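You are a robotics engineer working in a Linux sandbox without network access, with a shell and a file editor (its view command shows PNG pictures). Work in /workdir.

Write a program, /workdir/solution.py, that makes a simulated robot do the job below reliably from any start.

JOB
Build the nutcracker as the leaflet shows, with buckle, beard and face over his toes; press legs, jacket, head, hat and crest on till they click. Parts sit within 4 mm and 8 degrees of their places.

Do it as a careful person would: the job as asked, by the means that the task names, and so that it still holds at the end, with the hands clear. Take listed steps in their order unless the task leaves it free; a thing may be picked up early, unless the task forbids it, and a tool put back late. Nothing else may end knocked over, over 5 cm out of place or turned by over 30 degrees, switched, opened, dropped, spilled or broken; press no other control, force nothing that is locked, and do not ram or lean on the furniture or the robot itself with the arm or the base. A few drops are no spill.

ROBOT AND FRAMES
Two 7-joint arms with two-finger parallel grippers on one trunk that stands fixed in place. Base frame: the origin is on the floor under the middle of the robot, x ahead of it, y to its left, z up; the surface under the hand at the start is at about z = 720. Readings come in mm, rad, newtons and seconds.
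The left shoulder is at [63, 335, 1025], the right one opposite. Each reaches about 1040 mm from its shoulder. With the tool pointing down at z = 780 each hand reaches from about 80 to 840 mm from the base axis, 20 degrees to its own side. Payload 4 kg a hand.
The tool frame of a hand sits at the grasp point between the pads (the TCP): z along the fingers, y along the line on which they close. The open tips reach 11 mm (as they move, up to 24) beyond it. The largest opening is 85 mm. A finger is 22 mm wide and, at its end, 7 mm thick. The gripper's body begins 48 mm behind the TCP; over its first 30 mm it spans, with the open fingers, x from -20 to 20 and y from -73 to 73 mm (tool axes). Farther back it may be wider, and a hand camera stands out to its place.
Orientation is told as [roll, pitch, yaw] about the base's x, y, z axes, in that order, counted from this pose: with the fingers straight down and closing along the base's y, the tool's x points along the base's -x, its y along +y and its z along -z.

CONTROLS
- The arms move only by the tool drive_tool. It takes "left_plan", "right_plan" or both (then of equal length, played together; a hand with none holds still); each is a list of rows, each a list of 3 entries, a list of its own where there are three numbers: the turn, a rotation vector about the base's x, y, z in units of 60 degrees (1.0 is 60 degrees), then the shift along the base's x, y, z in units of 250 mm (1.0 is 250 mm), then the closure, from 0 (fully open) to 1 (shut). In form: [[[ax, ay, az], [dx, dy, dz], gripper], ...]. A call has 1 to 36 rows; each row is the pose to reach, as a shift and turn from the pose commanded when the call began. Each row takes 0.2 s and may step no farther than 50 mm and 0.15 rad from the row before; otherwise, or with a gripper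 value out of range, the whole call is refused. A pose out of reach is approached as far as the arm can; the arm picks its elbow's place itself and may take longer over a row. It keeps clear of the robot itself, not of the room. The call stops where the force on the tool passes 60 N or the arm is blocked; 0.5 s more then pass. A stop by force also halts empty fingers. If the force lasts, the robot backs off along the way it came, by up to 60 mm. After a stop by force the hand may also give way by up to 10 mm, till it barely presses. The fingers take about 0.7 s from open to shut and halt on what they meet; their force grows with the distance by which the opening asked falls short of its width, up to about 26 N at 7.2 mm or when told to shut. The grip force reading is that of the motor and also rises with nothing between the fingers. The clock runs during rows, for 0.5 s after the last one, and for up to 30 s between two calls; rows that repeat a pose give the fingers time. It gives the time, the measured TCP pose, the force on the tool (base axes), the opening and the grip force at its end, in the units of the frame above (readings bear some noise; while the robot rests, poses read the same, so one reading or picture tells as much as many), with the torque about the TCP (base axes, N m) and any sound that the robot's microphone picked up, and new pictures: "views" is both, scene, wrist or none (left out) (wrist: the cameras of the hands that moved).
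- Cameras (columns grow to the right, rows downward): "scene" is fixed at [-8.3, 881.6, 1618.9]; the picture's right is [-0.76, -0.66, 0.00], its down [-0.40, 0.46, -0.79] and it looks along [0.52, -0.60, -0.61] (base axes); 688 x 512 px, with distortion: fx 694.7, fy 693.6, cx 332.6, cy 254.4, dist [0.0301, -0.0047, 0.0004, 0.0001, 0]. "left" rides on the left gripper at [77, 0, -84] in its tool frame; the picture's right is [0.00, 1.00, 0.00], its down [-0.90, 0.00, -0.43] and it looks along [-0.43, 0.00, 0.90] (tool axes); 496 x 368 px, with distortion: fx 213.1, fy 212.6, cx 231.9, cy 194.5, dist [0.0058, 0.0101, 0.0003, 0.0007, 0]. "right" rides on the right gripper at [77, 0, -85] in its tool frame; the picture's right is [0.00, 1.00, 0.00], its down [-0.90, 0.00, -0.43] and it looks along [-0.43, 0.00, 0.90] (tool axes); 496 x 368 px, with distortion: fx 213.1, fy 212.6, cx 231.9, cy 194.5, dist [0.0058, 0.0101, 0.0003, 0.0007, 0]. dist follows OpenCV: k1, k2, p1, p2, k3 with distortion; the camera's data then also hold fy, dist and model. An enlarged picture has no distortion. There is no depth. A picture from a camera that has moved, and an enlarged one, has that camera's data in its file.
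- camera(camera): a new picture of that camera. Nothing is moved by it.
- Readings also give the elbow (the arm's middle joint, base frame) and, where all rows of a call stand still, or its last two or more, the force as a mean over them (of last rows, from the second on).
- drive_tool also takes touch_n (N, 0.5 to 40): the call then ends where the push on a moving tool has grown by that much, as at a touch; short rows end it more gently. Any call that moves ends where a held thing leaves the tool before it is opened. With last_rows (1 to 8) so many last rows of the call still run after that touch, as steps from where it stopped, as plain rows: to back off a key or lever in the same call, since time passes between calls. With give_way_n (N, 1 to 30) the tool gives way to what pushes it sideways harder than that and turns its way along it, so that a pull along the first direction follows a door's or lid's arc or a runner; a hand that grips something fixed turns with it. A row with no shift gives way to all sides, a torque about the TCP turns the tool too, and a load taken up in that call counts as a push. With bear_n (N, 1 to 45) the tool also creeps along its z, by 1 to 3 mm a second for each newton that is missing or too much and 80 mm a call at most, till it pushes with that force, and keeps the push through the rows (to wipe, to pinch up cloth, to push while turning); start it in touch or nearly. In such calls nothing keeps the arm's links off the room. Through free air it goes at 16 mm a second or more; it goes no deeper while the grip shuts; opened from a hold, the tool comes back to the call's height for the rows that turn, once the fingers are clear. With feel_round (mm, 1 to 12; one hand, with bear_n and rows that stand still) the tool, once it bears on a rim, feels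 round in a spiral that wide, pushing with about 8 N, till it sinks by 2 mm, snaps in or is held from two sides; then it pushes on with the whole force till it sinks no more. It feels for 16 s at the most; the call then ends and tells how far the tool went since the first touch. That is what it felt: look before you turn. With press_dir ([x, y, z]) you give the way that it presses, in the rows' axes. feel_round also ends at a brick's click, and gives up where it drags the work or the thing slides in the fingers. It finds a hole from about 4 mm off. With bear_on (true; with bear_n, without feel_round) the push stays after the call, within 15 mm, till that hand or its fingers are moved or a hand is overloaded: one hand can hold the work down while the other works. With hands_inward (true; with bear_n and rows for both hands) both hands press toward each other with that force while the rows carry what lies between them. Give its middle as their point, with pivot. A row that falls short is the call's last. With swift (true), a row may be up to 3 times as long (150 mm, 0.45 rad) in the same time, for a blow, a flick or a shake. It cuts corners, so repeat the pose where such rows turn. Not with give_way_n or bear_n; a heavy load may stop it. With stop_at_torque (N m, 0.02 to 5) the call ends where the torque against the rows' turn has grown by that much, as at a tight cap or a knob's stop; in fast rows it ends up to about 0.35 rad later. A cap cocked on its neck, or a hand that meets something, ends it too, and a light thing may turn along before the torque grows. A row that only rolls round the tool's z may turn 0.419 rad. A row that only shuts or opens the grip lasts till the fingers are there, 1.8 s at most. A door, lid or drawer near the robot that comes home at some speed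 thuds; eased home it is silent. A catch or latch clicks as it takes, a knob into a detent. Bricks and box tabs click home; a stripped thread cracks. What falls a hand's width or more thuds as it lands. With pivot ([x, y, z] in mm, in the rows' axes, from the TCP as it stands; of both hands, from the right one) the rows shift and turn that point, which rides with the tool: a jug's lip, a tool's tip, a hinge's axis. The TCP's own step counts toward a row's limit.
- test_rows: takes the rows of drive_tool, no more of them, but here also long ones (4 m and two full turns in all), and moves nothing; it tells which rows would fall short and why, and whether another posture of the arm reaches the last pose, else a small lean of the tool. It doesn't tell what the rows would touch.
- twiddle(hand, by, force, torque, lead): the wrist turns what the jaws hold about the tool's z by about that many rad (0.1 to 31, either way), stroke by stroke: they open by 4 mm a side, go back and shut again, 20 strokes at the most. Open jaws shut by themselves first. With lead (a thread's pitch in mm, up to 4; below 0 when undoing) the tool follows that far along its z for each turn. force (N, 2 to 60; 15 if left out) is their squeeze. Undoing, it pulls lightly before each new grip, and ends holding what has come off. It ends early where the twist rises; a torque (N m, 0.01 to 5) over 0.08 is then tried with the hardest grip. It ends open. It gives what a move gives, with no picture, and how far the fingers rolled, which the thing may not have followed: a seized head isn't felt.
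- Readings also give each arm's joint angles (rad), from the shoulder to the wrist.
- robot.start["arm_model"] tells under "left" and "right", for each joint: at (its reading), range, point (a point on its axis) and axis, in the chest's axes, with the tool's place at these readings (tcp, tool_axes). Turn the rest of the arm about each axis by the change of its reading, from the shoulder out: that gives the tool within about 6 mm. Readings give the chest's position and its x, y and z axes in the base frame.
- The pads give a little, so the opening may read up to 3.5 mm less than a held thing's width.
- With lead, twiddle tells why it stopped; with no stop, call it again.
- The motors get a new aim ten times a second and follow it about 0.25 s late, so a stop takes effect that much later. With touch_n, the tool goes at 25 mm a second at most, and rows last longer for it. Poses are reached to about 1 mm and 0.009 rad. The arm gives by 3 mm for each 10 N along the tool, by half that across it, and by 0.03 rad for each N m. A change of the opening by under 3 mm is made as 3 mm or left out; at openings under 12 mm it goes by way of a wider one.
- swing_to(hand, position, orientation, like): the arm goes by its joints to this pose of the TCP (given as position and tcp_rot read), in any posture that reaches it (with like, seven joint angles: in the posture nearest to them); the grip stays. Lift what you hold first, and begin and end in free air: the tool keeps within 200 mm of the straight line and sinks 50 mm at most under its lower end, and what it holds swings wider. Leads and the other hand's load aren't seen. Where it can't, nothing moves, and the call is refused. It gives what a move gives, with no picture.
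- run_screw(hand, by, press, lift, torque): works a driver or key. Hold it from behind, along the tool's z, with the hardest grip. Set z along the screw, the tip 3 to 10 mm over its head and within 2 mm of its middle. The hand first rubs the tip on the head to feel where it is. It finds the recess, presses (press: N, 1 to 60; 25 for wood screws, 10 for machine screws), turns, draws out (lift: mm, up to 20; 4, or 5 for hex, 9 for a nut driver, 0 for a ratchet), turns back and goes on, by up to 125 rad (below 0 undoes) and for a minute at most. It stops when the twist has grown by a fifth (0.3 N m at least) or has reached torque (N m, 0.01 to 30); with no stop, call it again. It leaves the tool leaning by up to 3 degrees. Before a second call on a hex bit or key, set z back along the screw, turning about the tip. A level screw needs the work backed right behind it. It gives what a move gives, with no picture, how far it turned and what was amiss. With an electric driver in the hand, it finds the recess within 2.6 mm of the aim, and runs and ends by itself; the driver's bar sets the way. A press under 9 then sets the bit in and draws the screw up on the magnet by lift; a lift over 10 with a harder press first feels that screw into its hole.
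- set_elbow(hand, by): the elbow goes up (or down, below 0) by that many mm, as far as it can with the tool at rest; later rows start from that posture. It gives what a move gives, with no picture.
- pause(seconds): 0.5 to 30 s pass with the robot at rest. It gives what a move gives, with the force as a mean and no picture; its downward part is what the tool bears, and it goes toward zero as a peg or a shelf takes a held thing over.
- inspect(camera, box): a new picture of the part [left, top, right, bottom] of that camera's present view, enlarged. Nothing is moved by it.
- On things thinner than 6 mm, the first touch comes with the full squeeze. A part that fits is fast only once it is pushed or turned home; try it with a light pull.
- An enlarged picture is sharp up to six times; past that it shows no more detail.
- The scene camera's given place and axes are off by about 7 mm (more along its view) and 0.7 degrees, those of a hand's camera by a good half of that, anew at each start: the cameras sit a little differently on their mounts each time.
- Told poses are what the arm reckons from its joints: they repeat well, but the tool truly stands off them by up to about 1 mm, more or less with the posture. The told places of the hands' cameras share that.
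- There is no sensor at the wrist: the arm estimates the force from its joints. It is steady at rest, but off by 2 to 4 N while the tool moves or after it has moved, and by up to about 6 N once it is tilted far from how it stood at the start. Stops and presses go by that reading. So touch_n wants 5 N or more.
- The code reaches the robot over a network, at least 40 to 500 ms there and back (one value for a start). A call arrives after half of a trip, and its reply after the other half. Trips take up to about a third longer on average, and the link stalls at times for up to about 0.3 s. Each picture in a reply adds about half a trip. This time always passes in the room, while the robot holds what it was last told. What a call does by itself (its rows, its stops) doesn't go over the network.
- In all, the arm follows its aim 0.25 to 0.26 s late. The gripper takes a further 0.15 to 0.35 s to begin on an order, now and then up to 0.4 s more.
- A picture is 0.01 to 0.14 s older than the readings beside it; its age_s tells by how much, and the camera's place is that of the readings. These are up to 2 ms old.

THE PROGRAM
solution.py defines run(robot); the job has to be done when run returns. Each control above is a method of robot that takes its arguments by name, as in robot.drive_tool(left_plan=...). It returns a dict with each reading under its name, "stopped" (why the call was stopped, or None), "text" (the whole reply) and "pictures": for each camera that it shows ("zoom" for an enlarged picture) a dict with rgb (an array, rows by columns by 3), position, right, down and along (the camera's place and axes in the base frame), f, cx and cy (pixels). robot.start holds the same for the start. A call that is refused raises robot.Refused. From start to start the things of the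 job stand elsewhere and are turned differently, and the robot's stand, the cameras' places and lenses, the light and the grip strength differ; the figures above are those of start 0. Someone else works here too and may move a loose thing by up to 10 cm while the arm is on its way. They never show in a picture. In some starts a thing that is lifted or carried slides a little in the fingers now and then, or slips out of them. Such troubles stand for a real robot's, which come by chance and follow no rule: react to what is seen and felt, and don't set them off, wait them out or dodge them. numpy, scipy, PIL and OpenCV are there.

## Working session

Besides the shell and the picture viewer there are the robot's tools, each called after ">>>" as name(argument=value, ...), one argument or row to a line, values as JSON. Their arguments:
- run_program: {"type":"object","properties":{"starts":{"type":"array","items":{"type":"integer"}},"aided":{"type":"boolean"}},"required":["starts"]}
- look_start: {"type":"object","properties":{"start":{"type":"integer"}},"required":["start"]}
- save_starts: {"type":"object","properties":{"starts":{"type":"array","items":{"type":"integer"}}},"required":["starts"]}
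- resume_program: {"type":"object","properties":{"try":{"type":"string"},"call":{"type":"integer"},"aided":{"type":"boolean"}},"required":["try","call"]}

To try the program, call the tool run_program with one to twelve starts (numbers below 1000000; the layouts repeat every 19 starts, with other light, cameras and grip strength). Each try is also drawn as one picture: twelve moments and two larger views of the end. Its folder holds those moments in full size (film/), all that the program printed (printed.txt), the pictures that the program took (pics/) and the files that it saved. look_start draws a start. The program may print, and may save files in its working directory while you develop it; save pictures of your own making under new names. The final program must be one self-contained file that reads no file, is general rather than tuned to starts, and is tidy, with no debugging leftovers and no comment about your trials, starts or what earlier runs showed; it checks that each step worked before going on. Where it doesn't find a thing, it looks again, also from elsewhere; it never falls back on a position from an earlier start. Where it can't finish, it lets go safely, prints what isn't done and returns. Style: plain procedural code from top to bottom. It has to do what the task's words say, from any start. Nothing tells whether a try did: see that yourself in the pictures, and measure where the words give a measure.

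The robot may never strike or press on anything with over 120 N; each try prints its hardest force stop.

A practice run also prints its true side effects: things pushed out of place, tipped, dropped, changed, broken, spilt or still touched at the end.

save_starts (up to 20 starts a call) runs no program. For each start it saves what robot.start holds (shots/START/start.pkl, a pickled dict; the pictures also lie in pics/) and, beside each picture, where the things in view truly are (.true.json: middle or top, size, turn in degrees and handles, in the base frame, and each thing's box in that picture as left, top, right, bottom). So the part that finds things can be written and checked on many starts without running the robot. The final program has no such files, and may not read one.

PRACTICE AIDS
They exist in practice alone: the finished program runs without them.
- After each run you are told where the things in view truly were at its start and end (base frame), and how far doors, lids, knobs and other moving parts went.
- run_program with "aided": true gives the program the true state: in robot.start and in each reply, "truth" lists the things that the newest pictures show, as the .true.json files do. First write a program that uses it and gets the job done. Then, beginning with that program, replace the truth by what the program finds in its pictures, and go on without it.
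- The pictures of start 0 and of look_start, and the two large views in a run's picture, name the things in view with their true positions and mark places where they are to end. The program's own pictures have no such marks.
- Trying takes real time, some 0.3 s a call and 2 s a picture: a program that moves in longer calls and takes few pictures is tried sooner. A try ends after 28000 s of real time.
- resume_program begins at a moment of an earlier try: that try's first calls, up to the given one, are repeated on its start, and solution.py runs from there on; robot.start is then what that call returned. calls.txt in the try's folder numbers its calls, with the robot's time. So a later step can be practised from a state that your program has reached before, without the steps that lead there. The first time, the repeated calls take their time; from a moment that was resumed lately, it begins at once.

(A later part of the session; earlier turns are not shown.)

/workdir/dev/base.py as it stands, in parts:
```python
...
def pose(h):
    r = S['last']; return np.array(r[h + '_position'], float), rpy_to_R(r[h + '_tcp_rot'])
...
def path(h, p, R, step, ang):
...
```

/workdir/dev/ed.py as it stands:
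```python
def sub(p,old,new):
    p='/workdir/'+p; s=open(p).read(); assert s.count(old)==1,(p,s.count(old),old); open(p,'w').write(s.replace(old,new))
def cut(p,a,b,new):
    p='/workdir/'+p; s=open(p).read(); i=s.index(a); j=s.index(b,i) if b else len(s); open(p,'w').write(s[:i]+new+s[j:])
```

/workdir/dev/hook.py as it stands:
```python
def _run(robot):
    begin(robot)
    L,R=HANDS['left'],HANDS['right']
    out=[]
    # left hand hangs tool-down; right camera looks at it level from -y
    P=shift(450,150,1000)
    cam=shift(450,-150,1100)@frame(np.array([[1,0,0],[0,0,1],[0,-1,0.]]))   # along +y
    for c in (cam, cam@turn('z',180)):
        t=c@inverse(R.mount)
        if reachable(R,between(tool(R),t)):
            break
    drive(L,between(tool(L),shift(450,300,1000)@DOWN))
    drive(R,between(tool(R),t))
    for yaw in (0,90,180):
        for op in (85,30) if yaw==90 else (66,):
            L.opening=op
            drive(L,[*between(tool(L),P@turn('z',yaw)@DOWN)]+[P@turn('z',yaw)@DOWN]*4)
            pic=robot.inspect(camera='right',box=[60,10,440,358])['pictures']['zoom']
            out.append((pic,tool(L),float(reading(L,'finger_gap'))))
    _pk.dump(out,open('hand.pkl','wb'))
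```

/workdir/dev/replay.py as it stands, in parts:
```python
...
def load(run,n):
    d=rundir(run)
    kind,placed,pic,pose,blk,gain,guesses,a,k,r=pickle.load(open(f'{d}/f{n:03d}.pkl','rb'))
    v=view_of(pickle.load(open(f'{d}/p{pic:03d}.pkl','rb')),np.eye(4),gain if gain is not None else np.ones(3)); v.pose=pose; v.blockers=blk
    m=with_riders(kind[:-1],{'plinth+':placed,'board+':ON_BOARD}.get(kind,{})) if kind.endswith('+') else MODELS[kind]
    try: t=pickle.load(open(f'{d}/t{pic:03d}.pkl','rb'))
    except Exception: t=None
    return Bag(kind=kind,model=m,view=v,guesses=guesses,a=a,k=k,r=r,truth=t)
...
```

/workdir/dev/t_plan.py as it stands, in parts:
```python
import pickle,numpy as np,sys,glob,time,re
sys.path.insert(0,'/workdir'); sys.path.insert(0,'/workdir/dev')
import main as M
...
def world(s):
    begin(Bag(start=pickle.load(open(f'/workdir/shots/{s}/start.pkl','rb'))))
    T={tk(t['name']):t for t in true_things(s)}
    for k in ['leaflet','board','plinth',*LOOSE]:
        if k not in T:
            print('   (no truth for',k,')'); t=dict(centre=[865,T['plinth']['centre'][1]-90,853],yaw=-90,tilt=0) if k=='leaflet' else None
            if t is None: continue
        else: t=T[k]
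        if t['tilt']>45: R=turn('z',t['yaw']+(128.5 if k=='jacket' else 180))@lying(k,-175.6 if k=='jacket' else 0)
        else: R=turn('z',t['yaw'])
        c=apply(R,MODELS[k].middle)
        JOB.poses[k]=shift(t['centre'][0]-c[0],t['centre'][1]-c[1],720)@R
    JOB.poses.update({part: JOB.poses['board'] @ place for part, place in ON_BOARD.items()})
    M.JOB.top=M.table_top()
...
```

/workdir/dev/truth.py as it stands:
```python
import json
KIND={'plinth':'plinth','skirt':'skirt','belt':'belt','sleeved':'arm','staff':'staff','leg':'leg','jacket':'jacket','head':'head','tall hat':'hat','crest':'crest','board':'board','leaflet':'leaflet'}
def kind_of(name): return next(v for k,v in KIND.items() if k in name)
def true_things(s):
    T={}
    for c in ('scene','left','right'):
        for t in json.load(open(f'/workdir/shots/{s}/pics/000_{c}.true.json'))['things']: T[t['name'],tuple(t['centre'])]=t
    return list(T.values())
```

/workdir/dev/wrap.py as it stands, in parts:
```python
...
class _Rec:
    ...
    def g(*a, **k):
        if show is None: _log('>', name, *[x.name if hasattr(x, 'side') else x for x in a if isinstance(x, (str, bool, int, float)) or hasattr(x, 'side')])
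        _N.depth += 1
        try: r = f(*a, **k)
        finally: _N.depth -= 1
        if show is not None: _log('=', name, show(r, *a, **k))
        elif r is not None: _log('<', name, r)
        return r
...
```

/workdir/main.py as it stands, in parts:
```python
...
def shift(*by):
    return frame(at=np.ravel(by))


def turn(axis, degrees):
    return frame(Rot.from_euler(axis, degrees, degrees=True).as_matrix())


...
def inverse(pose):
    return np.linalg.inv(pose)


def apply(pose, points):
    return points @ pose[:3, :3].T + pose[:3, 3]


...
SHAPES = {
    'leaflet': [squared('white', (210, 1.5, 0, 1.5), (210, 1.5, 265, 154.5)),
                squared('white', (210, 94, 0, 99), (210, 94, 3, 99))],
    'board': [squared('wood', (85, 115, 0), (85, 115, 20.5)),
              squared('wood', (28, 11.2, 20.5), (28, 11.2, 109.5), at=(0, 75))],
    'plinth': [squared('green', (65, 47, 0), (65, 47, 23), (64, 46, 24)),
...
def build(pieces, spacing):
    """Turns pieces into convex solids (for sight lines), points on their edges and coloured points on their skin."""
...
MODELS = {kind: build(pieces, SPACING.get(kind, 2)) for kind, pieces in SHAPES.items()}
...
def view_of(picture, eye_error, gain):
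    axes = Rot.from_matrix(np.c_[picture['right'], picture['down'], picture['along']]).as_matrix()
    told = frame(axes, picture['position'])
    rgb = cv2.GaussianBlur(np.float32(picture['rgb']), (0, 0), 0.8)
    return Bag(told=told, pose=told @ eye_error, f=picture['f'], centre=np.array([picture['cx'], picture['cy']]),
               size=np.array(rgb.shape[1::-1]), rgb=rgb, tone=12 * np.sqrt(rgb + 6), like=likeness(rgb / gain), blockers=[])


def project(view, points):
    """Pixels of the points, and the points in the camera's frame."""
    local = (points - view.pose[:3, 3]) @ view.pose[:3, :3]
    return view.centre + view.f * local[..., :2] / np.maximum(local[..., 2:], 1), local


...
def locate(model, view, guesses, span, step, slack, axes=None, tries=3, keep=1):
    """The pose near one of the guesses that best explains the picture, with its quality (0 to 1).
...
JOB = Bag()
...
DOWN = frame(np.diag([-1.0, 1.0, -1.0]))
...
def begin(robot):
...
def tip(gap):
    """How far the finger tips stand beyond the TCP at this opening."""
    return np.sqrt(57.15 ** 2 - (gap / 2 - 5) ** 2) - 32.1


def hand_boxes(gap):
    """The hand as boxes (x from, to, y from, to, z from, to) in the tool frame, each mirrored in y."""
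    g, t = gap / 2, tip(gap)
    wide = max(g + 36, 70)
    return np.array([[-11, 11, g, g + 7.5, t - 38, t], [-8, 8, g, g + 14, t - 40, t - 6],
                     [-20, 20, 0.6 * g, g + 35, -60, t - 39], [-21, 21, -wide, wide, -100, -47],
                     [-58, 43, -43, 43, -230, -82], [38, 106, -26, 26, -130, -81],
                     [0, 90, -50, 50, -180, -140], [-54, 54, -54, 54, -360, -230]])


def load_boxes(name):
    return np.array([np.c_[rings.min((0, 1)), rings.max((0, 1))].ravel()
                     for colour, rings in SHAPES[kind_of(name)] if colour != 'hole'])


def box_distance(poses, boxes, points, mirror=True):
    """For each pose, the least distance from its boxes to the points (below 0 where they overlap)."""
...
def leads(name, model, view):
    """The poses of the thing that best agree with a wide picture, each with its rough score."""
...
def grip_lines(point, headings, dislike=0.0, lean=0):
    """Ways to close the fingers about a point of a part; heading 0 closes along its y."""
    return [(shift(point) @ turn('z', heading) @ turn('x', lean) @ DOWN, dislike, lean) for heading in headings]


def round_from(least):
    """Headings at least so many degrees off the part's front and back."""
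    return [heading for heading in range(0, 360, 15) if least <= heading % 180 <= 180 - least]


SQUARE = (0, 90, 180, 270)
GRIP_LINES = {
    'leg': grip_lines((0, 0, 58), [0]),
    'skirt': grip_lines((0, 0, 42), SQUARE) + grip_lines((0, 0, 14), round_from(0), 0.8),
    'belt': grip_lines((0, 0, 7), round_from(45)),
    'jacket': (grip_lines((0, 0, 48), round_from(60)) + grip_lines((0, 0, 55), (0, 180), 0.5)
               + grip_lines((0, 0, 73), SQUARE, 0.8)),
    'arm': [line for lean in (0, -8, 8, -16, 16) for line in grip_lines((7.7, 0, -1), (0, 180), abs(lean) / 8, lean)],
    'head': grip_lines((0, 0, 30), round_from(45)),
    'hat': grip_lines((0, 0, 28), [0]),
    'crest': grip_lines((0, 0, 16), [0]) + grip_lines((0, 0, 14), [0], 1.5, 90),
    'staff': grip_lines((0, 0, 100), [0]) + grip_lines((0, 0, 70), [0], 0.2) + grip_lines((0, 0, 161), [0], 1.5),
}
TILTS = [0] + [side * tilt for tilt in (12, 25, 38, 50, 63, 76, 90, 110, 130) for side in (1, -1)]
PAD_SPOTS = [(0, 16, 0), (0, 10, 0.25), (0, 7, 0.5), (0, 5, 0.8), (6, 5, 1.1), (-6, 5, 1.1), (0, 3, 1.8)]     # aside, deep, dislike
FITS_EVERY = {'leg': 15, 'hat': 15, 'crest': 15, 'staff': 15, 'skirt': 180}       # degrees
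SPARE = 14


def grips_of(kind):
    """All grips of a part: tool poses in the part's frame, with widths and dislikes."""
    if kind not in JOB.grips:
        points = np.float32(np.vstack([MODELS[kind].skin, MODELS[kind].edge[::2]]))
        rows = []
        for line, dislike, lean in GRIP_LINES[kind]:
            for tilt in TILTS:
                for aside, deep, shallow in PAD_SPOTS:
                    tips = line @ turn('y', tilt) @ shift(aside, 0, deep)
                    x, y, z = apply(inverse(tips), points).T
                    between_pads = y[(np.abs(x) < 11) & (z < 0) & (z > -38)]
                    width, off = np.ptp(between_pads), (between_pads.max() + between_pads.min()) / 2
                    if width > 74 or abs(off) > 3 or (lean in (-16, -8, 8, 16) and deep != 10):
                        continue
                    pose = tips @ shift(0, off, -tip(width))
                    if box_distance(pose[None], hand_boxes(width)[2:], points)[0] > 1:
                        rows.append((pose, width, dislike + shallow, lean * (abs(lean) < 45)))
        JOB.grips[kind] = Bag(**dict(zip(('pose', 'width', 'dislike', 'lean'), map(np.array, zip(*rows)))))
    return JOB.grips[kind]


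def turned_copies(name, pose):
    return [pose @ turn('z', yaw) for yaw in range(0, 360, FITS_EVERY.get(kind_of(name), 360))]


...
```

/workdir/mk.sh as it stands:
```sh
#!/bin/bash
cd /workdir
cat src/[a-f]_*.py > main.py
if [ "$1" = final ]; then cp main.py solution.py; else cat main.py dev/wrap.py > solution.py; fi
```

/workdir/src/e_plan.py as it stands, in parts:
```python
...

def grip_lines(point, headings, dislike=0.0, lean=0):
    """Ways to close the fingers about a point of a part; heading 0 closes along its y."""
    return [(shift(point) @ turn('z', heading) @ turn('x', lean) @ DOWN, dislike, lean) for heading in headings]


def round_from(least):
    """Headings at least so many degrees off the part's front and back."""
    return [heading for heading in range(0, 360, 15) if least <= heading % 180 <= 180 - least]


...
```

```bash
cd /workdir; cat > dev/t_hand.py <<'E'
import sys,pickle; sys.path.insert(0,'/workdir')
from main import *
import itertools
ims=[]
for pic,T,gap in pickle.load(open('/workdir/runs/015_start0/hand.pkl','rb')):
    v=view_of(pic,np.eye(4),np.ones(3)); S=1.3
    im=cv2.resize((255*(pic['rgb']/255)**0.6).astype(np.uint8),None,fx=S,fy=S,interpolation=cv2.INTER_CUBIC)
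    eye=apply(inverse(T),v.pose[:3,3]); ax=0 if abs(eye[1])>abs(eye[0]) else 1
    for b in hand_boxes(gap):
        for m in (1,-1):
            q=np.zeros((4,3)); q[:,ax]=b[2*ax+np.array([0,1,1,0])]; q[:,2]=b[[4,4,5,5]]; q[:,1]*=m
            cv2.polylines(im,[np.int32((project(v,apply(T,q))[0]+.5)*S)],True,(0,255,0),1)
    ims.append(im[...,::-1])
cv2.imwrite('/tmp/a.png',np.vstack([np.hstack(ims[:2]),np.hstack(ims[2:])]))
E
python3 dev/t_hand.py
```

```text
(no output)
```

View /tmp/a.png

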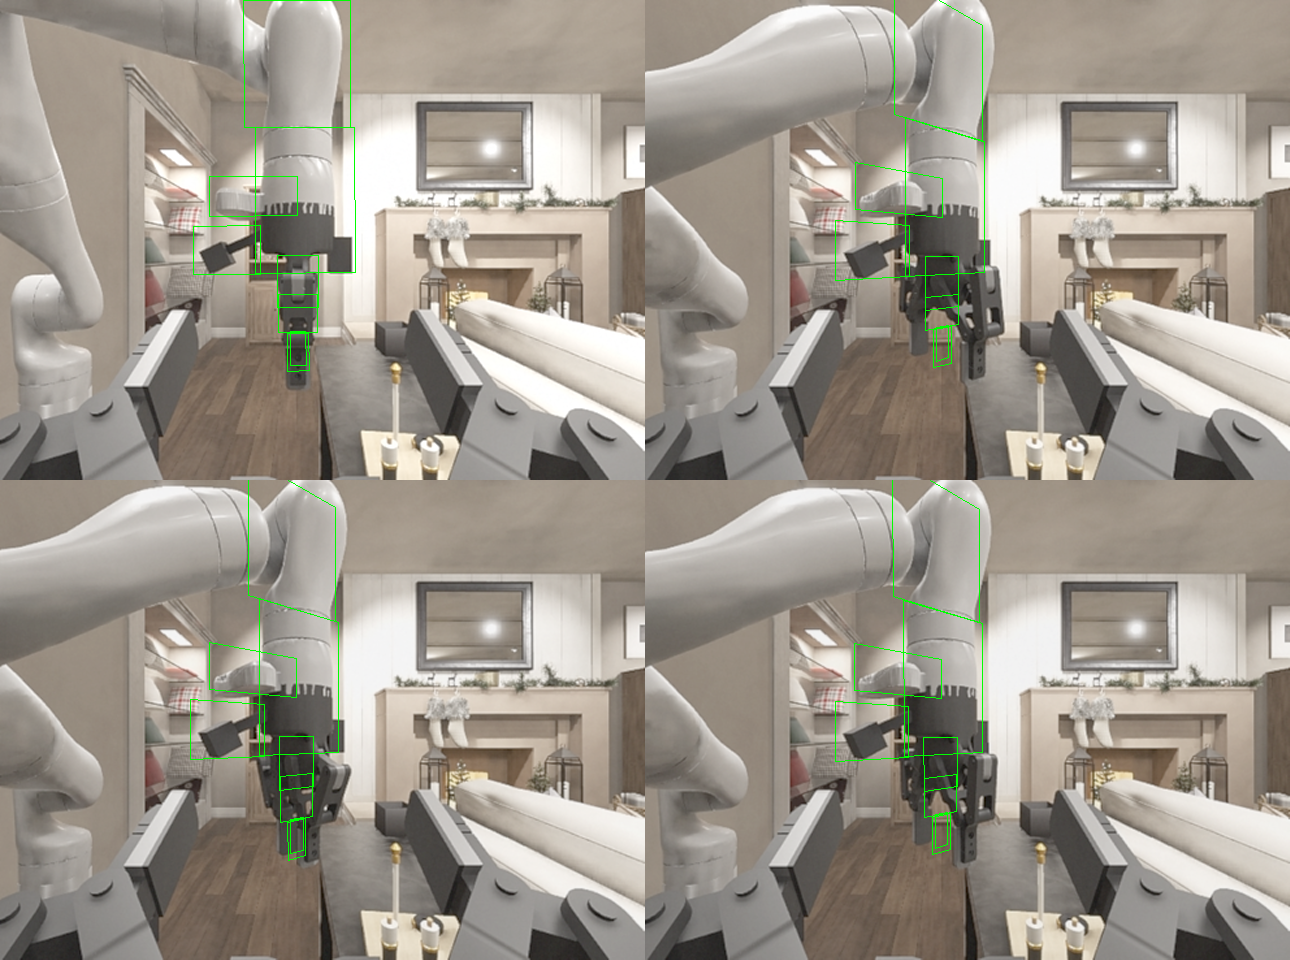

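```bash
cd /workdir; sed -i 's/for yaw in (0,90,180):/for yaw in (0,-90,-180,-270):/; s/for op in (85,30) if yaw==90 else (66,):/for op in (30,) if yaw==-90 else (66,):/; s/box=\[60,10,440,358\]/box=[110,90,380,310]/' dev/hook.py; sed -i 's/015_start0/016_start0/' dev/t_hand.py
```

```text
(no output)
```

>>> run_program(
  starts=[0],
  aided=true,
)

```text
start 0: the program ran to its end; ended at 24 s after 11 calls; force stops 0; side effects: none; picture: runs/016_start0/film.png
truly, at the start (base frame, mm): nutcracker plinth middle [642.0, 133.0, 738.0], turned 151.0 degrees; coat skirt middle [625.0, -17.0, 746.0], turned 1.0 degrees; buckled belt middle [693.0, 403.0, 746.0], turned -97.0 degrees; sleeved arm middle [754.0, 318.0, 795.0], turned -97.0 degrees; sleeved arm middle [762.0, 381.0, 795.0], turned 83.0 degrees; parade staff middle [634.0, 405.0, 810.0], turned -97.0 degrees; booted leg middle [592.0, 309.0, 780.0], turned -97.0 degrees; booted leg middle [652.0, 302.0, 780.0], turned -97.0 degrees; braided jacket middle [641.0, -351.0, 747.0], turned 136.0 degrees; painted head middle [761.0, -334.0, 746.0], turned -55.0 degrees; tall hat middle [676.0, -111.0, 744.0], turned 117.0 degrees; hat crest middle [584.0, -220.0, 729.0], turned -123.0 degrees; nutcracker parts board middle [684.0, 359.0, 775.0], turned -97.0 degrees; nutcracker leaflet middle [860.0, -41.0, 853.0], turned -91.0 degrees
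truly, at the end (base frame, mm): nutcracker plinth middle [642.0, 133.0, 738.0], turned 151.0 degrees; coat skirt middle [625.0, -17.0, 746.0], turned 1.0 degrees; buckled belt middle [693.0, 403.0, 746.0], turned -97.0 degrees; sleeved arm middle [754.0, 318.0, 795.0], turned -97.0 degrees; sleeved arm middle [762.0, 381.0, 795.0], turned 83.0 degrees; parade staff middle [634.0, 405.0, 810.0], turned -97.0 degrees; booted leg middle [592.0, 309.0, 780.0], turned -97.0 degrees; booted leg middle [652.0, 302.0, 780.0], turned -97.0 degrees; braided jacket middle [641.0, -351.0, 747.0], turned 136.0 degrees; tall hat middle [676.0, -111.0, 744.0], turned 117.0 degrees; hat crest middle [584.0, -220.0, 729.0], turned -123.0 degrees; nutcracker parts board middle [684.0, 359.0, 775.0], turned -97.0 degrees
```

```bash
cd /workdir; python3 dev/t_hand.py
```

```text
(no output)
```

View /tmp/a.png

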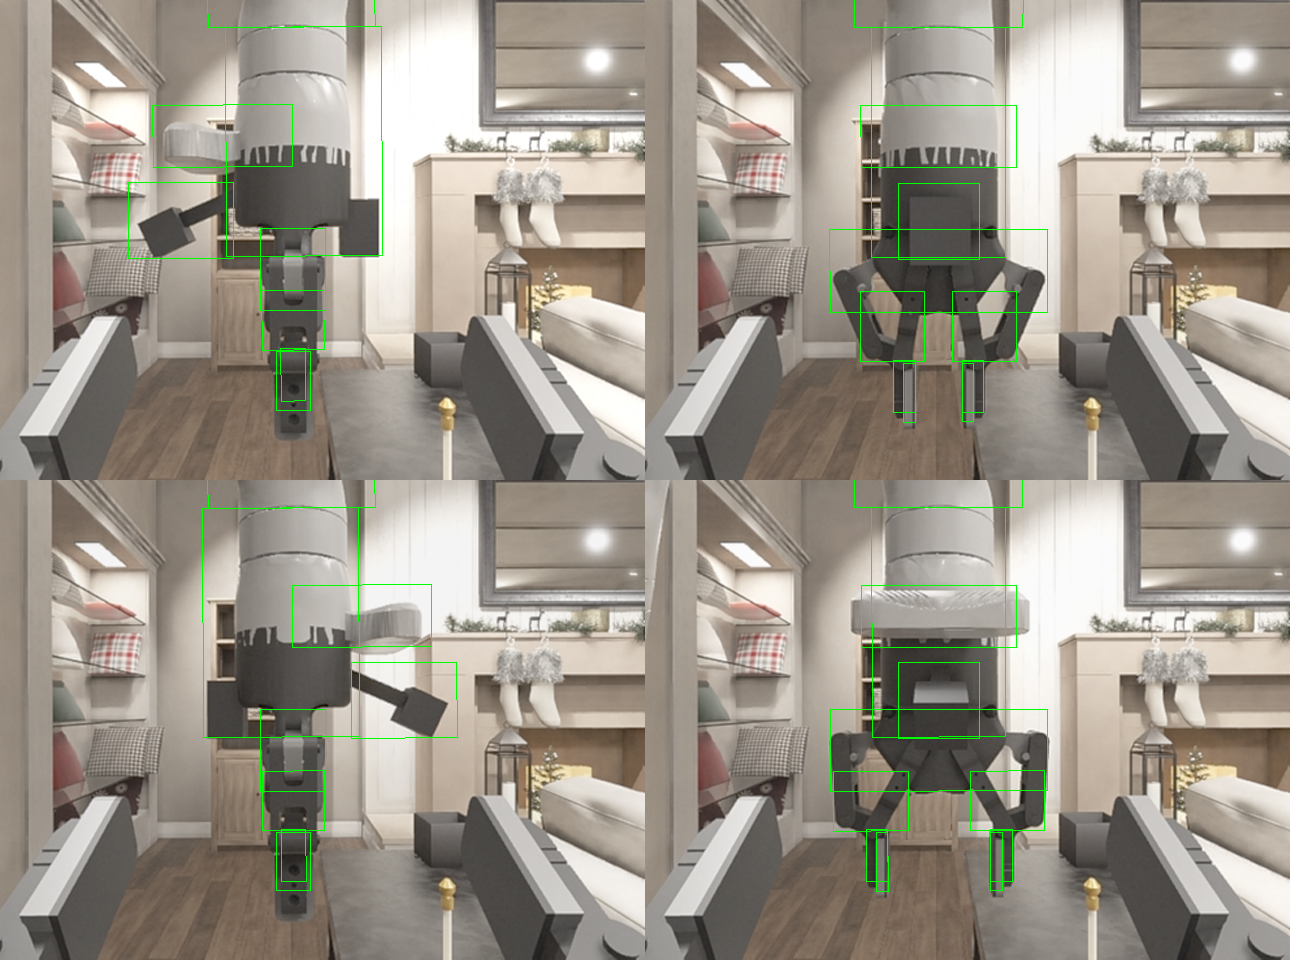

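```bash
cd /workdir; rm dev/hook.py; cat dev/ed.py; cat > /tmp/e.py <<'E'
import sys; sys.path.insert(0,'/workdir/dev')
from ed import *
cut('src/c_arm.py',"    wide = max(g + 36, 70)","def load_boxes",'''    wide = max(g + 36, 70)
    return np.array([[-11, 11, g, g + 7.5, t - 38, t], [-8, 8, g, g + 14, t - 40, t - 6],
                     [-20, 20, 0.6 * g, g + 35, -60, t - 39], [-20, 20, -wide, wide, -90, -47],
                     [-27, 27, -39, 39, -230, -88], [-38, 38, -27, 27, -230, -99], [-54, -29, -18, 18, -120, -82],
                     [37, 98, -14, 14, -124, -81], [0, 80, -47, 47, -172, -137], [-52, 52, -52, 52, -360, -230]])


''')
cut('src/e_plan.py',"SQUARE = (0, 90","def turned_copies",'''SQUARE = (0, 90, 180, 270)
GRIP_LINES = {
    'leg': grip_lines((0, 0, 58), [0]),
    'skirt': grip_lines((0, 0, 41), SQUARE) + grip_lines((0, 0, 14), round_from(0), 0.8),
    'belt': grip_lines((0, 0, 8), round_from(30)),
    'jacket': (grip_lines((0, 0, 48), round_from(60)) + grip_lines((0, 0, 54), (0, 180), 0.5)
               + grip_lines((0, 0, 74), SQUARE, 0.8)
               + [(turn('z', side) @ line, dislike, lean) for side in range(0, 360, 20)
                  for line, dislike, lean in grip_lines((-25, 0, 29), [0], 1, 90) + grip_lines((-25, 0, 29), [0], 1, -90)]),
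    'arm': [line for lean in (0, -8, 8, -16, 16) for line in grip_lines((7.7, 0, -1), (0, 180), abs(lean) / 8, lean)],
    'head': grip_lines((0, 0, 30), round_from(30)),
    'hat': grip_lines((0, 0, 30), [0]),
    'crest': grip_lines((0, 0, 18), [0]) + grip_lines((0, 0, 14), [0], 1.5, 90),
    'staff': grip_lines((0, 0, 100), [0]) + grip_lines((0, 0, 70), [0], 0.2) + grip_lines((0, 0, 161), [0], 1.5),
}
TILTS = [0] + [side * tilt for tilt in (12, 25, 38, 50, 63, 76, 90, 110, 130) for side in (1, -1)]
PAD_SPOTS = [(0, 16, 0), (0, 10, 0.25), (0, 7, 0.5), (0, 5, 0.8), (6, 5, 1.1), (-6, 5, 1.1), (0, 3, 1.8)]     # aside, deep, dislike
FITS_EVERY = {'leg': 15, 'hat': 15, 'crest': 15, 'staff': 15, 'skirt': 180}       # degrees
SPARE = 14


def pinch(points):
    """Width and middle of what the pads would meet, from points about the finger tips; None if it is no firm grip."""
    edge = np.maximum(np.abs(points[:, 0]) - 11, np.abs(points[:, 2] + 19) - 19)
    if not (edge < -2).any() or np.ptp(points[edge < 2, 1]) - np.ptp(points[edge < -2, 1]) > 3:
        return None
    points = points[edge < 0]
    low, high = points[:, 1].min(), points[:, 1].max()
    one, other = points[points[:, 1] < low + 0.4, ::2], points[points[:, 1] > high - 0.4, ::2]
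    if cKDTree(one).query(other)[0].min() < 3.5 and high - low < 74:
        return high - low, (high + low) / 2


def grips_of(kind):
    """All grips of a part: tool poses in the part's frame, with widths and dislikes."""
    if kind not in JOB.grips:
        firm = build(SHAPES[kind][kind == 'head':], 1.2)       # the head's hair is soft
        points, rows = np.float32(np.vstack([firm.skin, firm.edge[firm.sharp]])), []
        for line, dislike, lean in GRIP_LINES[kind]:
            righted = turn('x', lean) if abs(lean) < 45 else np.eye(4)
            for tilt in TILTS:
                for aside, deep, shallow in PAD_SPOTS:
                    tips = line @ turn('y', tilt) @ shift(aside, 0, deep)
                    met = pinch(apply(inverse(line @ righted @ inverse(line) @ tips), points))
                    if met and (abs(lean) % 90 == 0 or deep == 10):
                        pose = tips @ shift(0, met[1], -tip(met[0]))
                        if box_distance(pose[None], hand_boxes(met[0])[2:], points[::3])[0] > 1:
                            rows.append((pose, met[0], dislike + shallow, lean * (abs(lean) < 45)))
        JOB.grips[kind] = Bag(**dict(zip(('pose', 'width', 'dislike', 'lean'), map(np.array, zip(*rows)))))
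    return JOB.grips[kind]


''')
E
python3 /tmp/e.py; ./mk.sh; cat > /tmp/g.py <<'E'
import sys,time; sys.path.insert(0,'/workdir')
from main import *
from collections import Counter
JOB.grips={}
for k in GRIP_LINES:
    t=time.time(); g=grips_of(k); print(k,len(g.pose),sorted(Counter(np.round(g.width).astype(int).tolist()).items()),f'{time.time()-t:.1f}s', Counter(g.lean.tolist()) if k=='arm' else '')
E
python3 /tmp/g.py
```

```text
def sub(p,old,new):
    p='/workdir/'+p; s=open(p).read(); assert s.count(old)==1,(p,s.count(old),old); open(p,'w').write(s.replace(old,new))
def cut(p,a,b,new):
    p='/workdir/'+p; s=open(p).read(); i=s.index(a); j=s.index(b,i) if b else len(s); open(p,'w').write(s[:i]+new+s[j:])
leg 129 [(25, 119), (26, 10)] 0.1s 
skirt 3130 [(18, 152), (49, 6), (50, 8), (51, 28), (52, 32), (57, 970), (58, 1934)] 3.8s 
belt 2300 [(52, 1858), (53, 22), (54, 420)] 1.9s 
jacket 2593 [(14, 32), (25, 58), (45, 12), (55, 66), (56, 908), (58, 810), (60, 4), (64, 420), (65, 6), (66, 127), (67, 124), (68, 26)] 5.4s 
arm 388 [(22, 388)] 0.6s Counter({0: 252, -8: 34, 8: 34, -16: 34, 16: 34})
head 1848 [(48, 1848)] 2.2s 
hat 109 [(55, 10), (56, 99)] 0.2s 
crest 266 [(19, 133), (28, 133)] 0.1s 
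staff 307 [(9, 174), (18, 133)] 0.3s 
```

```bash
cd /workdir; cat > /tmp/e.py <<'E'
import sys; sys.path.insert(0,'/workdir/dev')
from ed import *
cut('src/e_plan.py',"def grip_lines","def round_from",'''def grip_lines(point, width, headings=(0,), dislike=0.0, lean=0):
    """Ways to close the fingers about a point of a part; heading 0 closes along its y."""
    return [(turn('z', heading * (abs(lean) == 90)) @ shift(point) @ turn('z', heading * (abs(lean) < 90))
             @ turn('x', lean) @ DOWN, width, dislike, lean) for heading in headings]


''')
cut('src/e_plan.py',"GRIP_LINES = {","TILTS =",'''GRIP_LINES = {
    'leg': grip_lines((0, 0, 58), 25),
    'skirt': grip_lines((0, 0, 41), 18, SQUARE) + grip_lines((0, 0, 14), 58, round_from(0), 0.8),
    'belt': grip_lines((0, 0, 8), 51, round_from(30)),
    'jacket': (grip_lines((0, 0, 48), 55, round_from(60)) + grip_lines((0, 0, 54), 66, (0, 180), 0.5)
               + grip_lines((0, 0, 74), 14, SQUARE, 0.8) + grip_lines((0, -25, 29), 58, range(0, 360, 30), 1, 90)
               + grip_lines((0, 25, 29), 58, range(0, 360, 30), 1, -90)),
    'arm': [line for lean in (0, -8, 8, -16, 16) for line in grip_lines((7.7, 0, -1), 22, (0, 180), abs(lean) / 8, lean)],
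    'head': grip_lines((0, 0, 30), 48, round_from(30)),
    'hat': grip_lines((0, 0, 30), 56),
    'crest': grip_lines((0, 0, 18), 19) + grip_lines((0, 0, 14), 28, dislike=1.5, lean=90),
    'staff': (grip_lines((0, 0, 100), 9) + grip_lines((0, 0, 70), 9, dislike=0.2)
              + grip_lines((0, 0, 161), 18, dislike=1.5)),
}
''')
sub('src/e_plan.py',"for line, dislike, lean in GRIP_LINES[kind]:","for line, width, dislike, lean in GRIP_LINES[kind]:")
sub('src/e_plan.py',"if met and (abs(lean) % 90 == 0 or deep == 10):","if met and abs(met[0] - width) < 2 and (lean % 90 == 0 or deep == 10):")
sub('src/e_plan.py'," < 3.5 and high - low < 74:"," < 3.5:")
E
python3 /tmp/e.py; ./mk.sh; python3 /tmp/g.py; sed -i "s/            print('   (no truth for',k,')'); t=/            t=/; s/ if k=='leaflet' else None/ if k=='leaflet' else dict(centre=[770,420,775],yaw=-90,tilt=0) if k=='board' else None/" dev/t_plan.py; grep -A14 "START 18" layouts.txt | cut -c1-100
(OMP_NUM_THREADS=1 python3 dev/t_plan.py 0 1 2 3 4 5 6 7 8 9 > /tmp/pl1.txt 2>&1 &  OMP_NUM_THREADS=1 python3 dev/t_plan.py 10 11 12 13 14 15 16 17 18 > /tmp/pl2.txt 2>&1; wait); cat /tmp/pl1.txt /tmp/pl2.txt | sed 's/leg [12]: [^|]*| //g'
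```

```text
leg 129 [(25, 119), (26, 10)] 0.2s 
skirt 3056 [(18, 152), (57, 970), (58, 1934)] 4.2s 
belt 1872 [(52, 1858), (53, 14)] 1.8s 
jacket 1962 [(14, 32), (55, 66), (56, 896), (58, 752), (65, 4), (66, 70), (67, 124), (68, 18)] 4.1s 
arm 388 [(22, 388)] 0.7s Counter({0: 252, -8: 34, 8: 34, -16: 34, 16: 34})
head 1848 [(48, 1848)] 2.4s 
hat 109 [(55, 10), (56, 99)] 0.2s 
crest 266 [(19, 133), (28, 133)] 0.1s 
staff 307 [(9, 174), (18, 133)] 0.3s 
START 18 [447.9, 307.0, 1055.9] [445.0, -115.0, 1069.5] [0.0, 0.1, 1024.7] [  17.4  753.8 1078.1]
    booted leg [678.0, 362.0, 780.0] [26.0, 26.0, 79.0] -87.0 0 [741.0, 820.0]
    booted leg [738.0, 365.0, 780.0] [26.0, 26.0, 79.0] -87.0 0 [741.0, 820.0]
    braided jacket [606.0, -224.0, 747.0] [56.0, 75.0, 77.0] 25.0 86 [714.0, 780.0]
    buckled belt [761.0, 472.0, 746.0] [52.0, 55.0, 11.0] -87.0 0 [741.0, 752.0]
    coat skirt [620.0, -35.0, 746.0] [57.0, 57.0, 51.0] -86.0 0 [720.0, 771.0]
    hat crest [643.0, -142.0, 729.0] [19.0, 19.0, 28.0] 25.0 88 [719.0, 739.0]
    nutcracker plinth [652.0, 159.0, 738.0] [130.0, 94.0, 37.0] 163.0 0 [720.0, 757.0]
    painted head [692.0, -378.0, 746.0] [48.0, 55.0, 53.0] -19.0 0 [720.0, 773.0]
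    parade staff [703.0, 463.0, 810.0] [18.0, 18.0, 171.0] -87.0 0 [725.0, 896.0]
    sleeved arm [833.0, 462.0, 795.0] [38.0, 22.0, 83.0] 93.0 3 [753.0, 838.0]
    sleeved arm [836.0, 399.0, 795.0] [38.0, 22.0, 83.0] -87.0 3 [753.0, 838.0]
    tall hat [781.0, -247.0, 744.0] [56.0, 56.0, 49.0] -37.0 0 [720.0, 769.0]
0 skirt: l w18 z31 t0>0 r31/21 (4s) | belt: l w52 z3 t0>0 r4/8 (5s) | jacket: r w67 z46 t49>38 r11/37 halt[595.   0.] + l w56 z32 t0>0 r34/26 (5s) | arm 1: l w22 z-6 t3>0 r8/9 | arm 2: l w22 z-5 t9>12 r8/9 | head: r w48 z14 t12>12 r15/15 halt[595.   0.] + l w48 z14 t0>0 r17/19 (3s) | hat: l w56 z15 t25>25 r14/13 | crest: r w19 z18 t1>90 r5/7 | staff: l w9 z62 t50>50 r27/-4 (17s)
1 skirt: l w18 z34 t12>12 r33/23 (4s) | belt: l w52 z3 t0>0 r4/8 (5s) | jacket: r w58 z29 t26>26 r33/36 halt[ 672. -177.] + r w67 z48 t37>50 r12/30 (7s) | arm 1: l w22 z-6 t3>0 r8/9 | arm 2: l w22 z-5 t9>12 r8/9 | head: r w48 z15 t25>25 r14/12 | hat: l w56 z14 t12>12 r16/15 | crest: r w19 z18 t2>90 r5/7 | staff: l w9 z64 t50>50 r28/12
2 skirt: r w18 z31 t0>0 r32/21 (4s) | belt: l w52 z3 t0>0 r4/8 (4s) | jacket: r w67 z49 t24>63 r15/30 (4s) | arm 1: l w22 z-3 t22>25 r8/8 | arm 2: l w22 z-7 t15>12 r7/9 | head: r w48 z14 t12>12 r15/14 | hat: r w56 z14 t12>12 r16/15 | crest: r w19 z18 t2>90 r5/7 | staff: r w9 z68 t76>76 r22/-16 (27s)
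3 skirt: r w18 z34 t12>12 r28/20 (4s) | belt: l w52 z3 t0>0 r4/8 | jacket: r w56 z32 t12>12 r34/24 (4s) | arm 1: l w22 z-11 t9>8 L-8 r5/5 | arm 2: l w22 z-11 t12>14 L-8 r4/5 | head: r w48 z15 t25>25 r10/12 | hat: r w56 z14 t12>12 r16/15 | crest: r w19 z18 t1>90 r5/7 | staff: r w9 z64 t50>50 r29/7
4 skirt: l w18 z34 t12>12 r29/20 (4s) | belt: l w52 z3 t0>0 r4/8 (3s) | jacket: l w66 z60 t5>90 r23/3 (4s) | arm 1: l w22 z-5 t9>12 r8/9 | arm 2: l w22 z-5 t9>12 r8/9 | head: r w48 z17 t38>38 r13/13 | hat: l w56 z15 t25>25 r14/13 | crest: NONE | staff: r w9 z65 t63>63 r18/6 (9s)
5 skirt: l w18 z34 t12>12 r33/23 (4s) | belt: l w52 z3 t0>0 r4/8 (4s) | jacket: r w67 z52 t12>76 r17/16 halt[670.   0.] + l w56 z32 t12>12 r31/24 (5s) | arm 1: l w22 z-5 t9>12 r8/9 | arm 2: l w22 z-5 t9>12 r8/9 | head: l w48 z14 t0>0 r17/19 | hat: r w56 z17 t38>38 r14/11 | crest: r w19 z18 t1>90 r5/7 | staff: r w9 z64 t50>50 r19/5 (4s)
6 skirt: l w18 z31 t0>0 r32/21 (4s) | belt: l w52 z3 t0>0 r4/8 (4s) | jacket: r w67 z49 t24>63 r12/39 halt[595. -75.] + l w56 z32 t12>12 r34/24 (6s) | arm 1: l w22 z-6 t3>0 r8/9 | arm 2: l w22 z-3 t22>25 r7/8 | head: r w48 z15 t25>25 r14/12 | hat: r w56 z27 t63>63 r5/14 | crest: r w19 z18 t1>90 r5/7 | staff: l w9 z63 t76>76 r31/-16 (19s)
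7 skirt: r w18 z36 t25>25 r33/22 (4s) | belt: l w52 z3 t0>0 r4/8 (5s) | jacket: r w67 z48 t37>50 r13/20 halt[695.   0.] + l w56 z32 t12>12 r18/24 (5s) | arm 1: l w22 z-6 t3>0 r8/9 | arm 2: l w22 z-3 t22>25 r7/9 | head: r w48 z15 t25>25 r14/12 | hat: r w56 z17 t38>38 r14/11 | crest: r w19 z17 t12>76 r3/5 | staff: l w9 z64 t50>50 r28/12 (3s)
8 skirt: r w57 z14 t38>38 r10/16 (4s) | belt: l w52 z3 t0>0 r4/8 (4s) | jacket: r w67 z49 t24>63 r15/17 halt[695.  25.] + l w56 z32 t12>12 r20/24 (5s) | arm 1: l w22 z-6 t3>0 r8/9 | arm 2: l w22 z-5 t9>12 r8/9 | head: r w48 z15 t25>25 r14/12 | hat: l w56 z14 t12>12 r16/15 | crest: r w19 z18 t1>90 r5/7 | staff: l w9 z64 t50>50 r28/12
9 skirt: r w18 z36 t25>25 r18/22 (5s) | belt: l w52 z3 t0>0 r4/8 (4s) | jacket: r w67 z48 t37>50 r13/15 halt[645. -50.] + l w56 z32 t12>12 r21/24 (6s) | arm 1: l w22 z-6 t3>0 r8/9 | arm 2: l w22 z-3 t22>25 r7/9 | head: l w48 z14 t12>12 r15/14 | hat: r w56 z15 t25>25 r14/13 | crest: r w19 z18 t1>90 r5/7 | staff: l w9 z64 t50>50 r28/11
10 skirt: l w18 z31 t0>0 r32/21 (4s) | belt: l w52 z3 t0>0 r4/8 (4s) | jacket: NONE (5s) | arm 1: l w22 z-6 t3>0 r8/9 | arm 2: l w22 z-3 t22>25 r7/9 | head: r w48 z15 t25>25 r14/12 | hat: l w56 z14 t12>12 r16/15 | crest: NONE | staff: l w9 z62 t50>50 r27/10 (7s)
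11 skirt: l w18 z34 t12>12 r33/20 (4s) | belt: l w52 z3 t0>0 r4/8 (5s) | jacket: l w67 z46 t49>38 r11/30 (4s) | arm 1: l w22 z-5 t9>12 r8/9 | arm 2: l w22 z-5 t9>12 r8/9 | head: r w48 z17 t38>38 r13/12 | hat: r w56 z17 t38>38 r14/11 | crest: r w19 z17 t12>76 r3/5 | staff: l w9 z64 t50>50 r28/12
12 skirt: l w18 z34 t12>12 r33/23 (4s) | belt: l w52 z3 t0>0 r4/8 (5s) | jacket: r w67 z54 t5>90 r12/22 (4s) | arm 1: l w22 z-3 t22>25 r8/9 | arm 2: l w22 z-6 t3>0 r8/9 | head: r w48 z14 t12>12 r15/16 | hat: NONE | crest: NONE | staff: l w9 z64 t50>50 r28/7 (3s)
13 skirt: r w18 z34 t12>12 r33/20 (4s) | belt: l w52 z3 t0>0 r4/8 (3s) | jacket: r w67 z52 t12>76 r14/20 halt[ 670. -100.] + l w56 z33 t25>25 r18/23 (4s) | arm 1: l w22 z-3 t22>25 r8/9 | arm 2: l w22 z-17 t3>0 r7/5 | head: r w48 z15 t25>25 r14/12 | hat: r w56 z15 t25>25 r14/13 | crest: r w19 z25 t21>21 r4/4 halt[ 663. -312.] + r w19 z18 t1>90 r5/7 (8s) | staff: l w9 z64 t50>50 r28/7 (3s)
14 skirt: r w18 z34 t12>12 r33/20 (4s) | belt: l w52 z3 t0>0 r4/8 (5s) | jacket: r w67 z46 t49>38 r11/30 (4s) | arm 1: l w22 z-7 t15>12 r7/9 | arm 2: l w22 z-3 t22>25 r7/8 | head: r w48 z15 t25>25 r14/12 | hat: r w56 z24 t50>50 r9/13 | crest: r w19 z17 t12>76 r3/5 | staff: l w9 z64 t50>50 r28/11
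15 skirt: r w18 z34 t12>12 r33/20 (4s) | belt: l w52 z3 t0>0 r2/8 (4s) | jacket: r w67 z46 t49>38 r11/30 (4s) | arm 1: l w22 z-11 t16>16 L-16 r3/4 | arm 2: l w22 z-10 t18>20 L-16 r4/5 | head: r w48 z14 t12>12 r15/14 | hat: l w56 z14 t12>12 r13/15 | crest: r w19 z18 t1>90 r5/7 | staff: l w9 z64 t50>50 r28/8
16 skirt: l w18 z31 t0>0 r32/21 (4s) | belt: l w52 z3 t0>0 r4/8 (5s) | jacket: r w67 z49 t24>63 r15/21 halt[620.  75.] + l w56 z32 t12>12 r30/26 (5s) | arm 1: l w22 z-8 t28>25 r7/7 | arm 2: l w22 z-3 t22>25 r7/9 | head: l w48 z14 t12>12 r15/14 | hat: r w56 z17 t38>38 r14/11 | crest: l w19 z18 t1>90 r5/7 | staff: l w9 z64 t50>50 r28/0
17 skirt: l w18 z34 t12>12 r33/20 (4s) | belt: l w52 z3 t0>0 r4/8 (5s) | jacket: l w56 z33 t25>25 r32/24 (4s) | arm 1: l w22 z-6 t3>0 r8/9 | arm 2: l w22 z-5 t9>12 r8/9 | head: r w48 z15 t25>25 r14/12 | hat: r w56 z15 t25>25 r13/13 | crest: r w19 z25 t21>21 r4/4 halt[588. -37.] + l w19 z18 t1>90 r5/7 (9s) | staff: l w9 z64 t50>50 r28/12
18 skirt: l w18 z31 t0>0 r32/21 (4s) | belt: l w52 z3 t0>0 r2/8 (4s) | jacket: l w67 z49 t24>63 r15/30 (4s) | arm 1: l w22 z-11 t16>16 L16 r3/4 | arm 2: l w22 z-10 t18>20 L16 r4/5 | head: r w48 z17 t38>38 r13/11 | hat: r w56 z17 t38>38 r14/11 | crest: r w19 z18 t1>90 r5/7 | staff: l w9 z67 t63>63 r31/-10 (7s)
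```

```bash
cd /workdir; for s in 4 10 12; do grep -A14 "START $s " layouts.txt | grep -E "START|crest|jacket|tall hat|leaflet|head|skirt|plinth" | sed -E 's/\] \[[0-9. ,]*\]/]/' | cut -c1-70; done; python3 -c "
import cv2,numpy as np
ims=[cv2.imread(f'shots/{s}/pics/000_{c}.png') for s in (4,10,12) for c in ('scene','right')]
ims=[cv2.resize(i,(620,460)) for i in ims]
cv2.imwrite('/tmp/a.png',np.vstack([np.hstack(ims[i:i+2]) for i in (0,2,4)]))"
```

```text
START 4 [456.3, 295.1, 1060.9] [537.3, -79.0, 1000.0] [-0.1, -0.0, 102
    braided jacket [592.0, -128.0, 747.0] -118.0 86 [714.0, 780.0]
    coat skirt [682.0, -10.0, 746.0] -165.0 0 [720.0, 771.0]
    hat crest [879.0, -201.0, 729.0] -175.0 88 [719.0, 739.0]
    nutcracker leaflet [860.0, 60.0, 853.0] -86.0 0 [720.0, 985.0]
    nutcracker plinth [679.0, 127.0, 738.0] 82.0 0 [720.0, 757.0]
    painted head [818.0, -272.0, 746.0] 3.0 0 [720.0, 773.0]
    tall hat [689.0, -169.0, 744.0] 83.0 0 [720.0, 769.0]
START 10 [503.7, 374.6, 1024.4] [456.6, -53.0, 974.0] [0.1, -0.0, 1024
    braided jacket [874.0, -242.0, 747.0] -126.0 86 [714.0, 780.0]
    coat skirt [570.0, -130.0, 746.0] -141.0 0 [720.0, 771.0]
    hat crest [806.0, -181.0, 729.0] 100.0 88 [719.0, 739.0]
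    nutcracker plinth [646.0, 93.0, 738.0] 68.0 0 [720.0, 757.0]
    painted head [668.0, -250.0, 746.0] -44.0 0 [720.0, 773.0]
    tall hat [681.0, -75.0, 744.0] 28.0 0 [720.0, 769.0]
START 11 [549.2, 468.5, 989.3] [373.8, -38.7, 1040.0] [-182.5  885.4 1
START 12 [477.2, 260.1, 1023.5] [451.7, -84.9, 1047.6] [-0.0, -0.1, 10
    braided jacket [718.0, -390.0, 747.0] -139.0 86 [714.0, 780.0]
    coat skirt [615.0, 196.0, 746.0] -77.0 0 [720.0, 771.0]
    hat crest [825.0, -320.0, 729.0] 174.0 88 [719.0, 739.0]
    nutcracker plinth [664.0, 26.0, 738.0] -81.0 0 [720.0, 757.0]
    painted head [662.0, -160.0, 746.0] 75.0 0 [720.0, 773.0]
    tall hat [808.0, -234.0, 744.0] 14.0 0 [720.0, 769.0]
START 13 [542.4, 286.6, 1007.7] [524.4, -141.0, 970.9] [0.0, -0.1, 102
```

View /tmp/a.png

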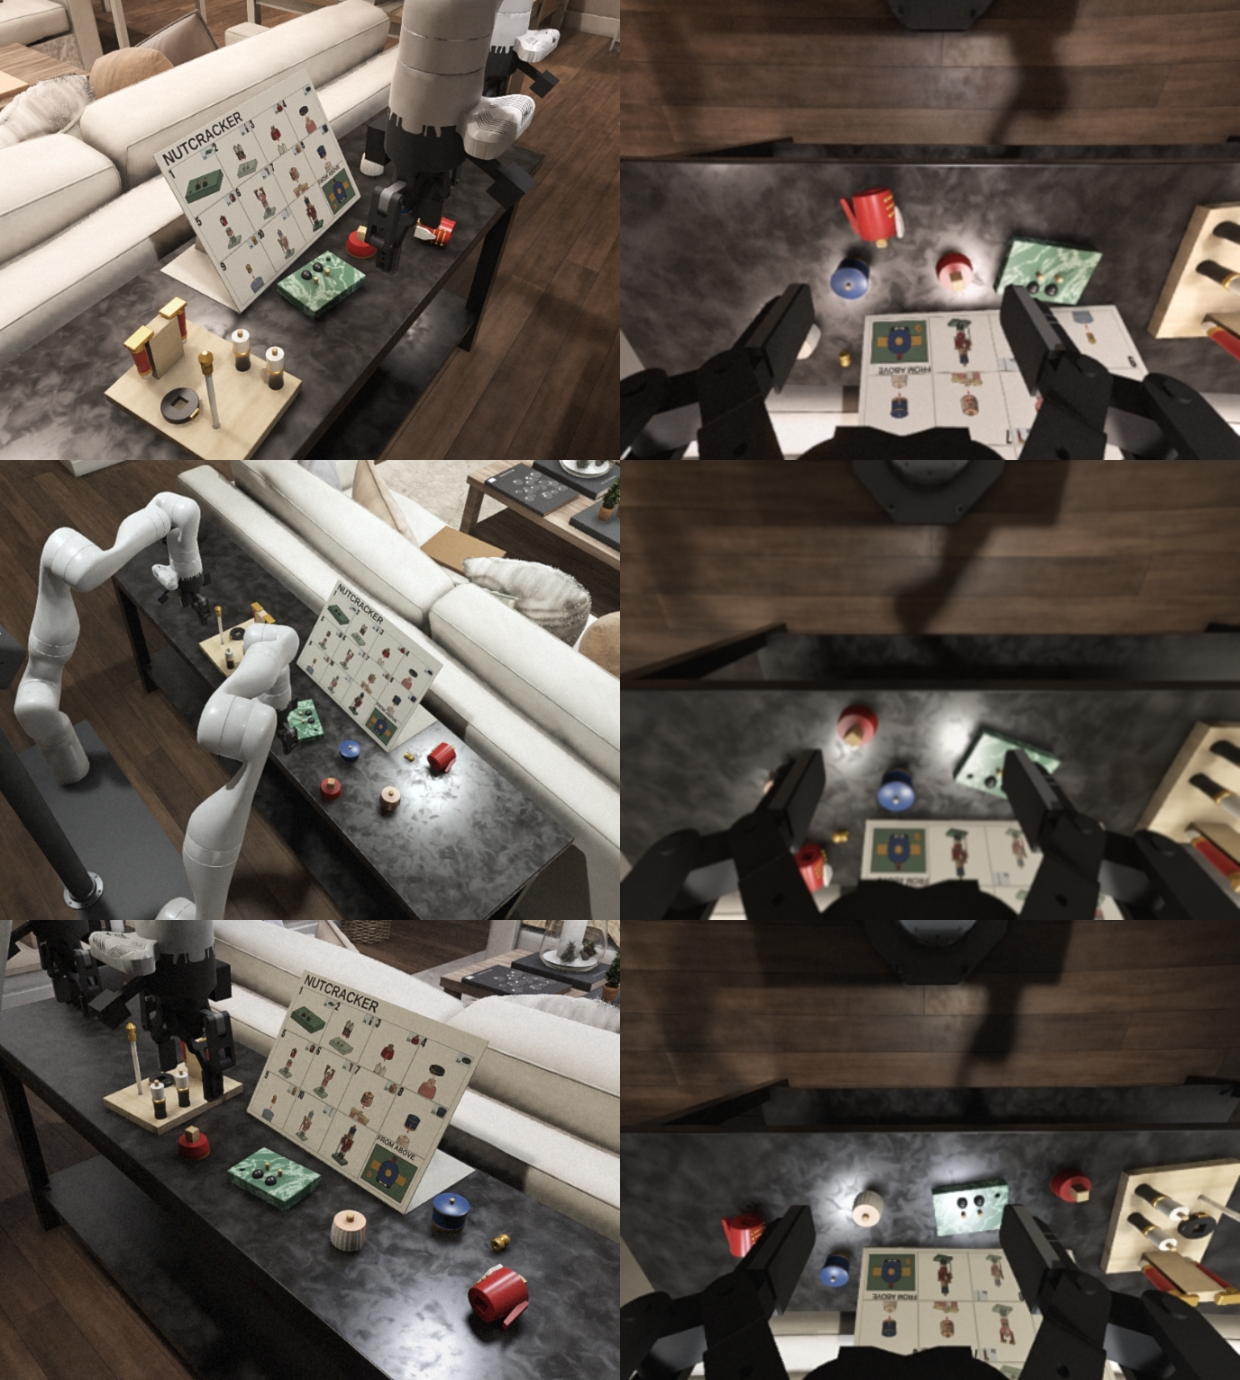

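```bash
cd /workdir; cat > dev/t_leaflet.py <<'E'
import sys,pickle,json; sys.path.insert(0,'/workdir'); sys.path.insert(0,'/workdir/dev')
from main import *
from truth import true_things, kind_of as tk
np.set_printoptions(precision=0,suppress=True,linewidth=200)
out={}
for s in range(19):
    st=pickle.load(open(f'/workdir/shots/{s}/start.pkl','rb')); begin(Bag(start=st))
    T={tk(t['name']):t for t in true_things(s)}
    if 'leaflet' in T: out[s]=T['leaflet']; continue
    best=None
    for cam in ('scene','right'):
        v=view_of(st['pictures'][cam],np.eye(4),np.ones(3)); m=MODELS['leaflet']
        ls=sorted(leads('leaflet',m,v),key=lambda l:-l[1])[:2]
        for p,sc in ls:
            f=locate(m,v,[p],(30,30,0),6,(10,10,5,.5,.5,8))
            if best is None or f.quality>best.quality: best=f
    c=apply(best.pose,m.middle); yaw=np.degrees(np.arctan2(best.pose[1,0],best.pose[0,0]))
    out[s]=dict(centre=c.tolist(),yaw=yaw,tilt=0); print(s,round(best.quality,2),c,round(yaw))
json.dump(out,open('/workdir/dev/leaflets.json','w'))
E
python3 dev/t_leaflet.py
```

```text
1 0.77 [872.  67. 851.] -90
3 0.81 [841. -31. 846.] -91
5 0.74 [869.  42. 842.] -88
6 0.61 [866. 103. 846.] -90
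7 0.59 [1026.  216.  854.] -132
8 0.77 [842.  57. 851.] -90
9 0.77 [876.  46. 848.] -89
10 0.9 [873. 111. 848.] -88
11 0.76 [893. 115. 848.] -91
12 0.87 [878.  45. 844.] -90
14 0.89 [855.   8. 862.] -94
15 0.89 [860.  -9. 846.] -92
16 0.85 [862.  98. 850.] -88
17 0.8 [862.  55. 845.] -95
18 0.89 [872.  58. 858.] -92
```

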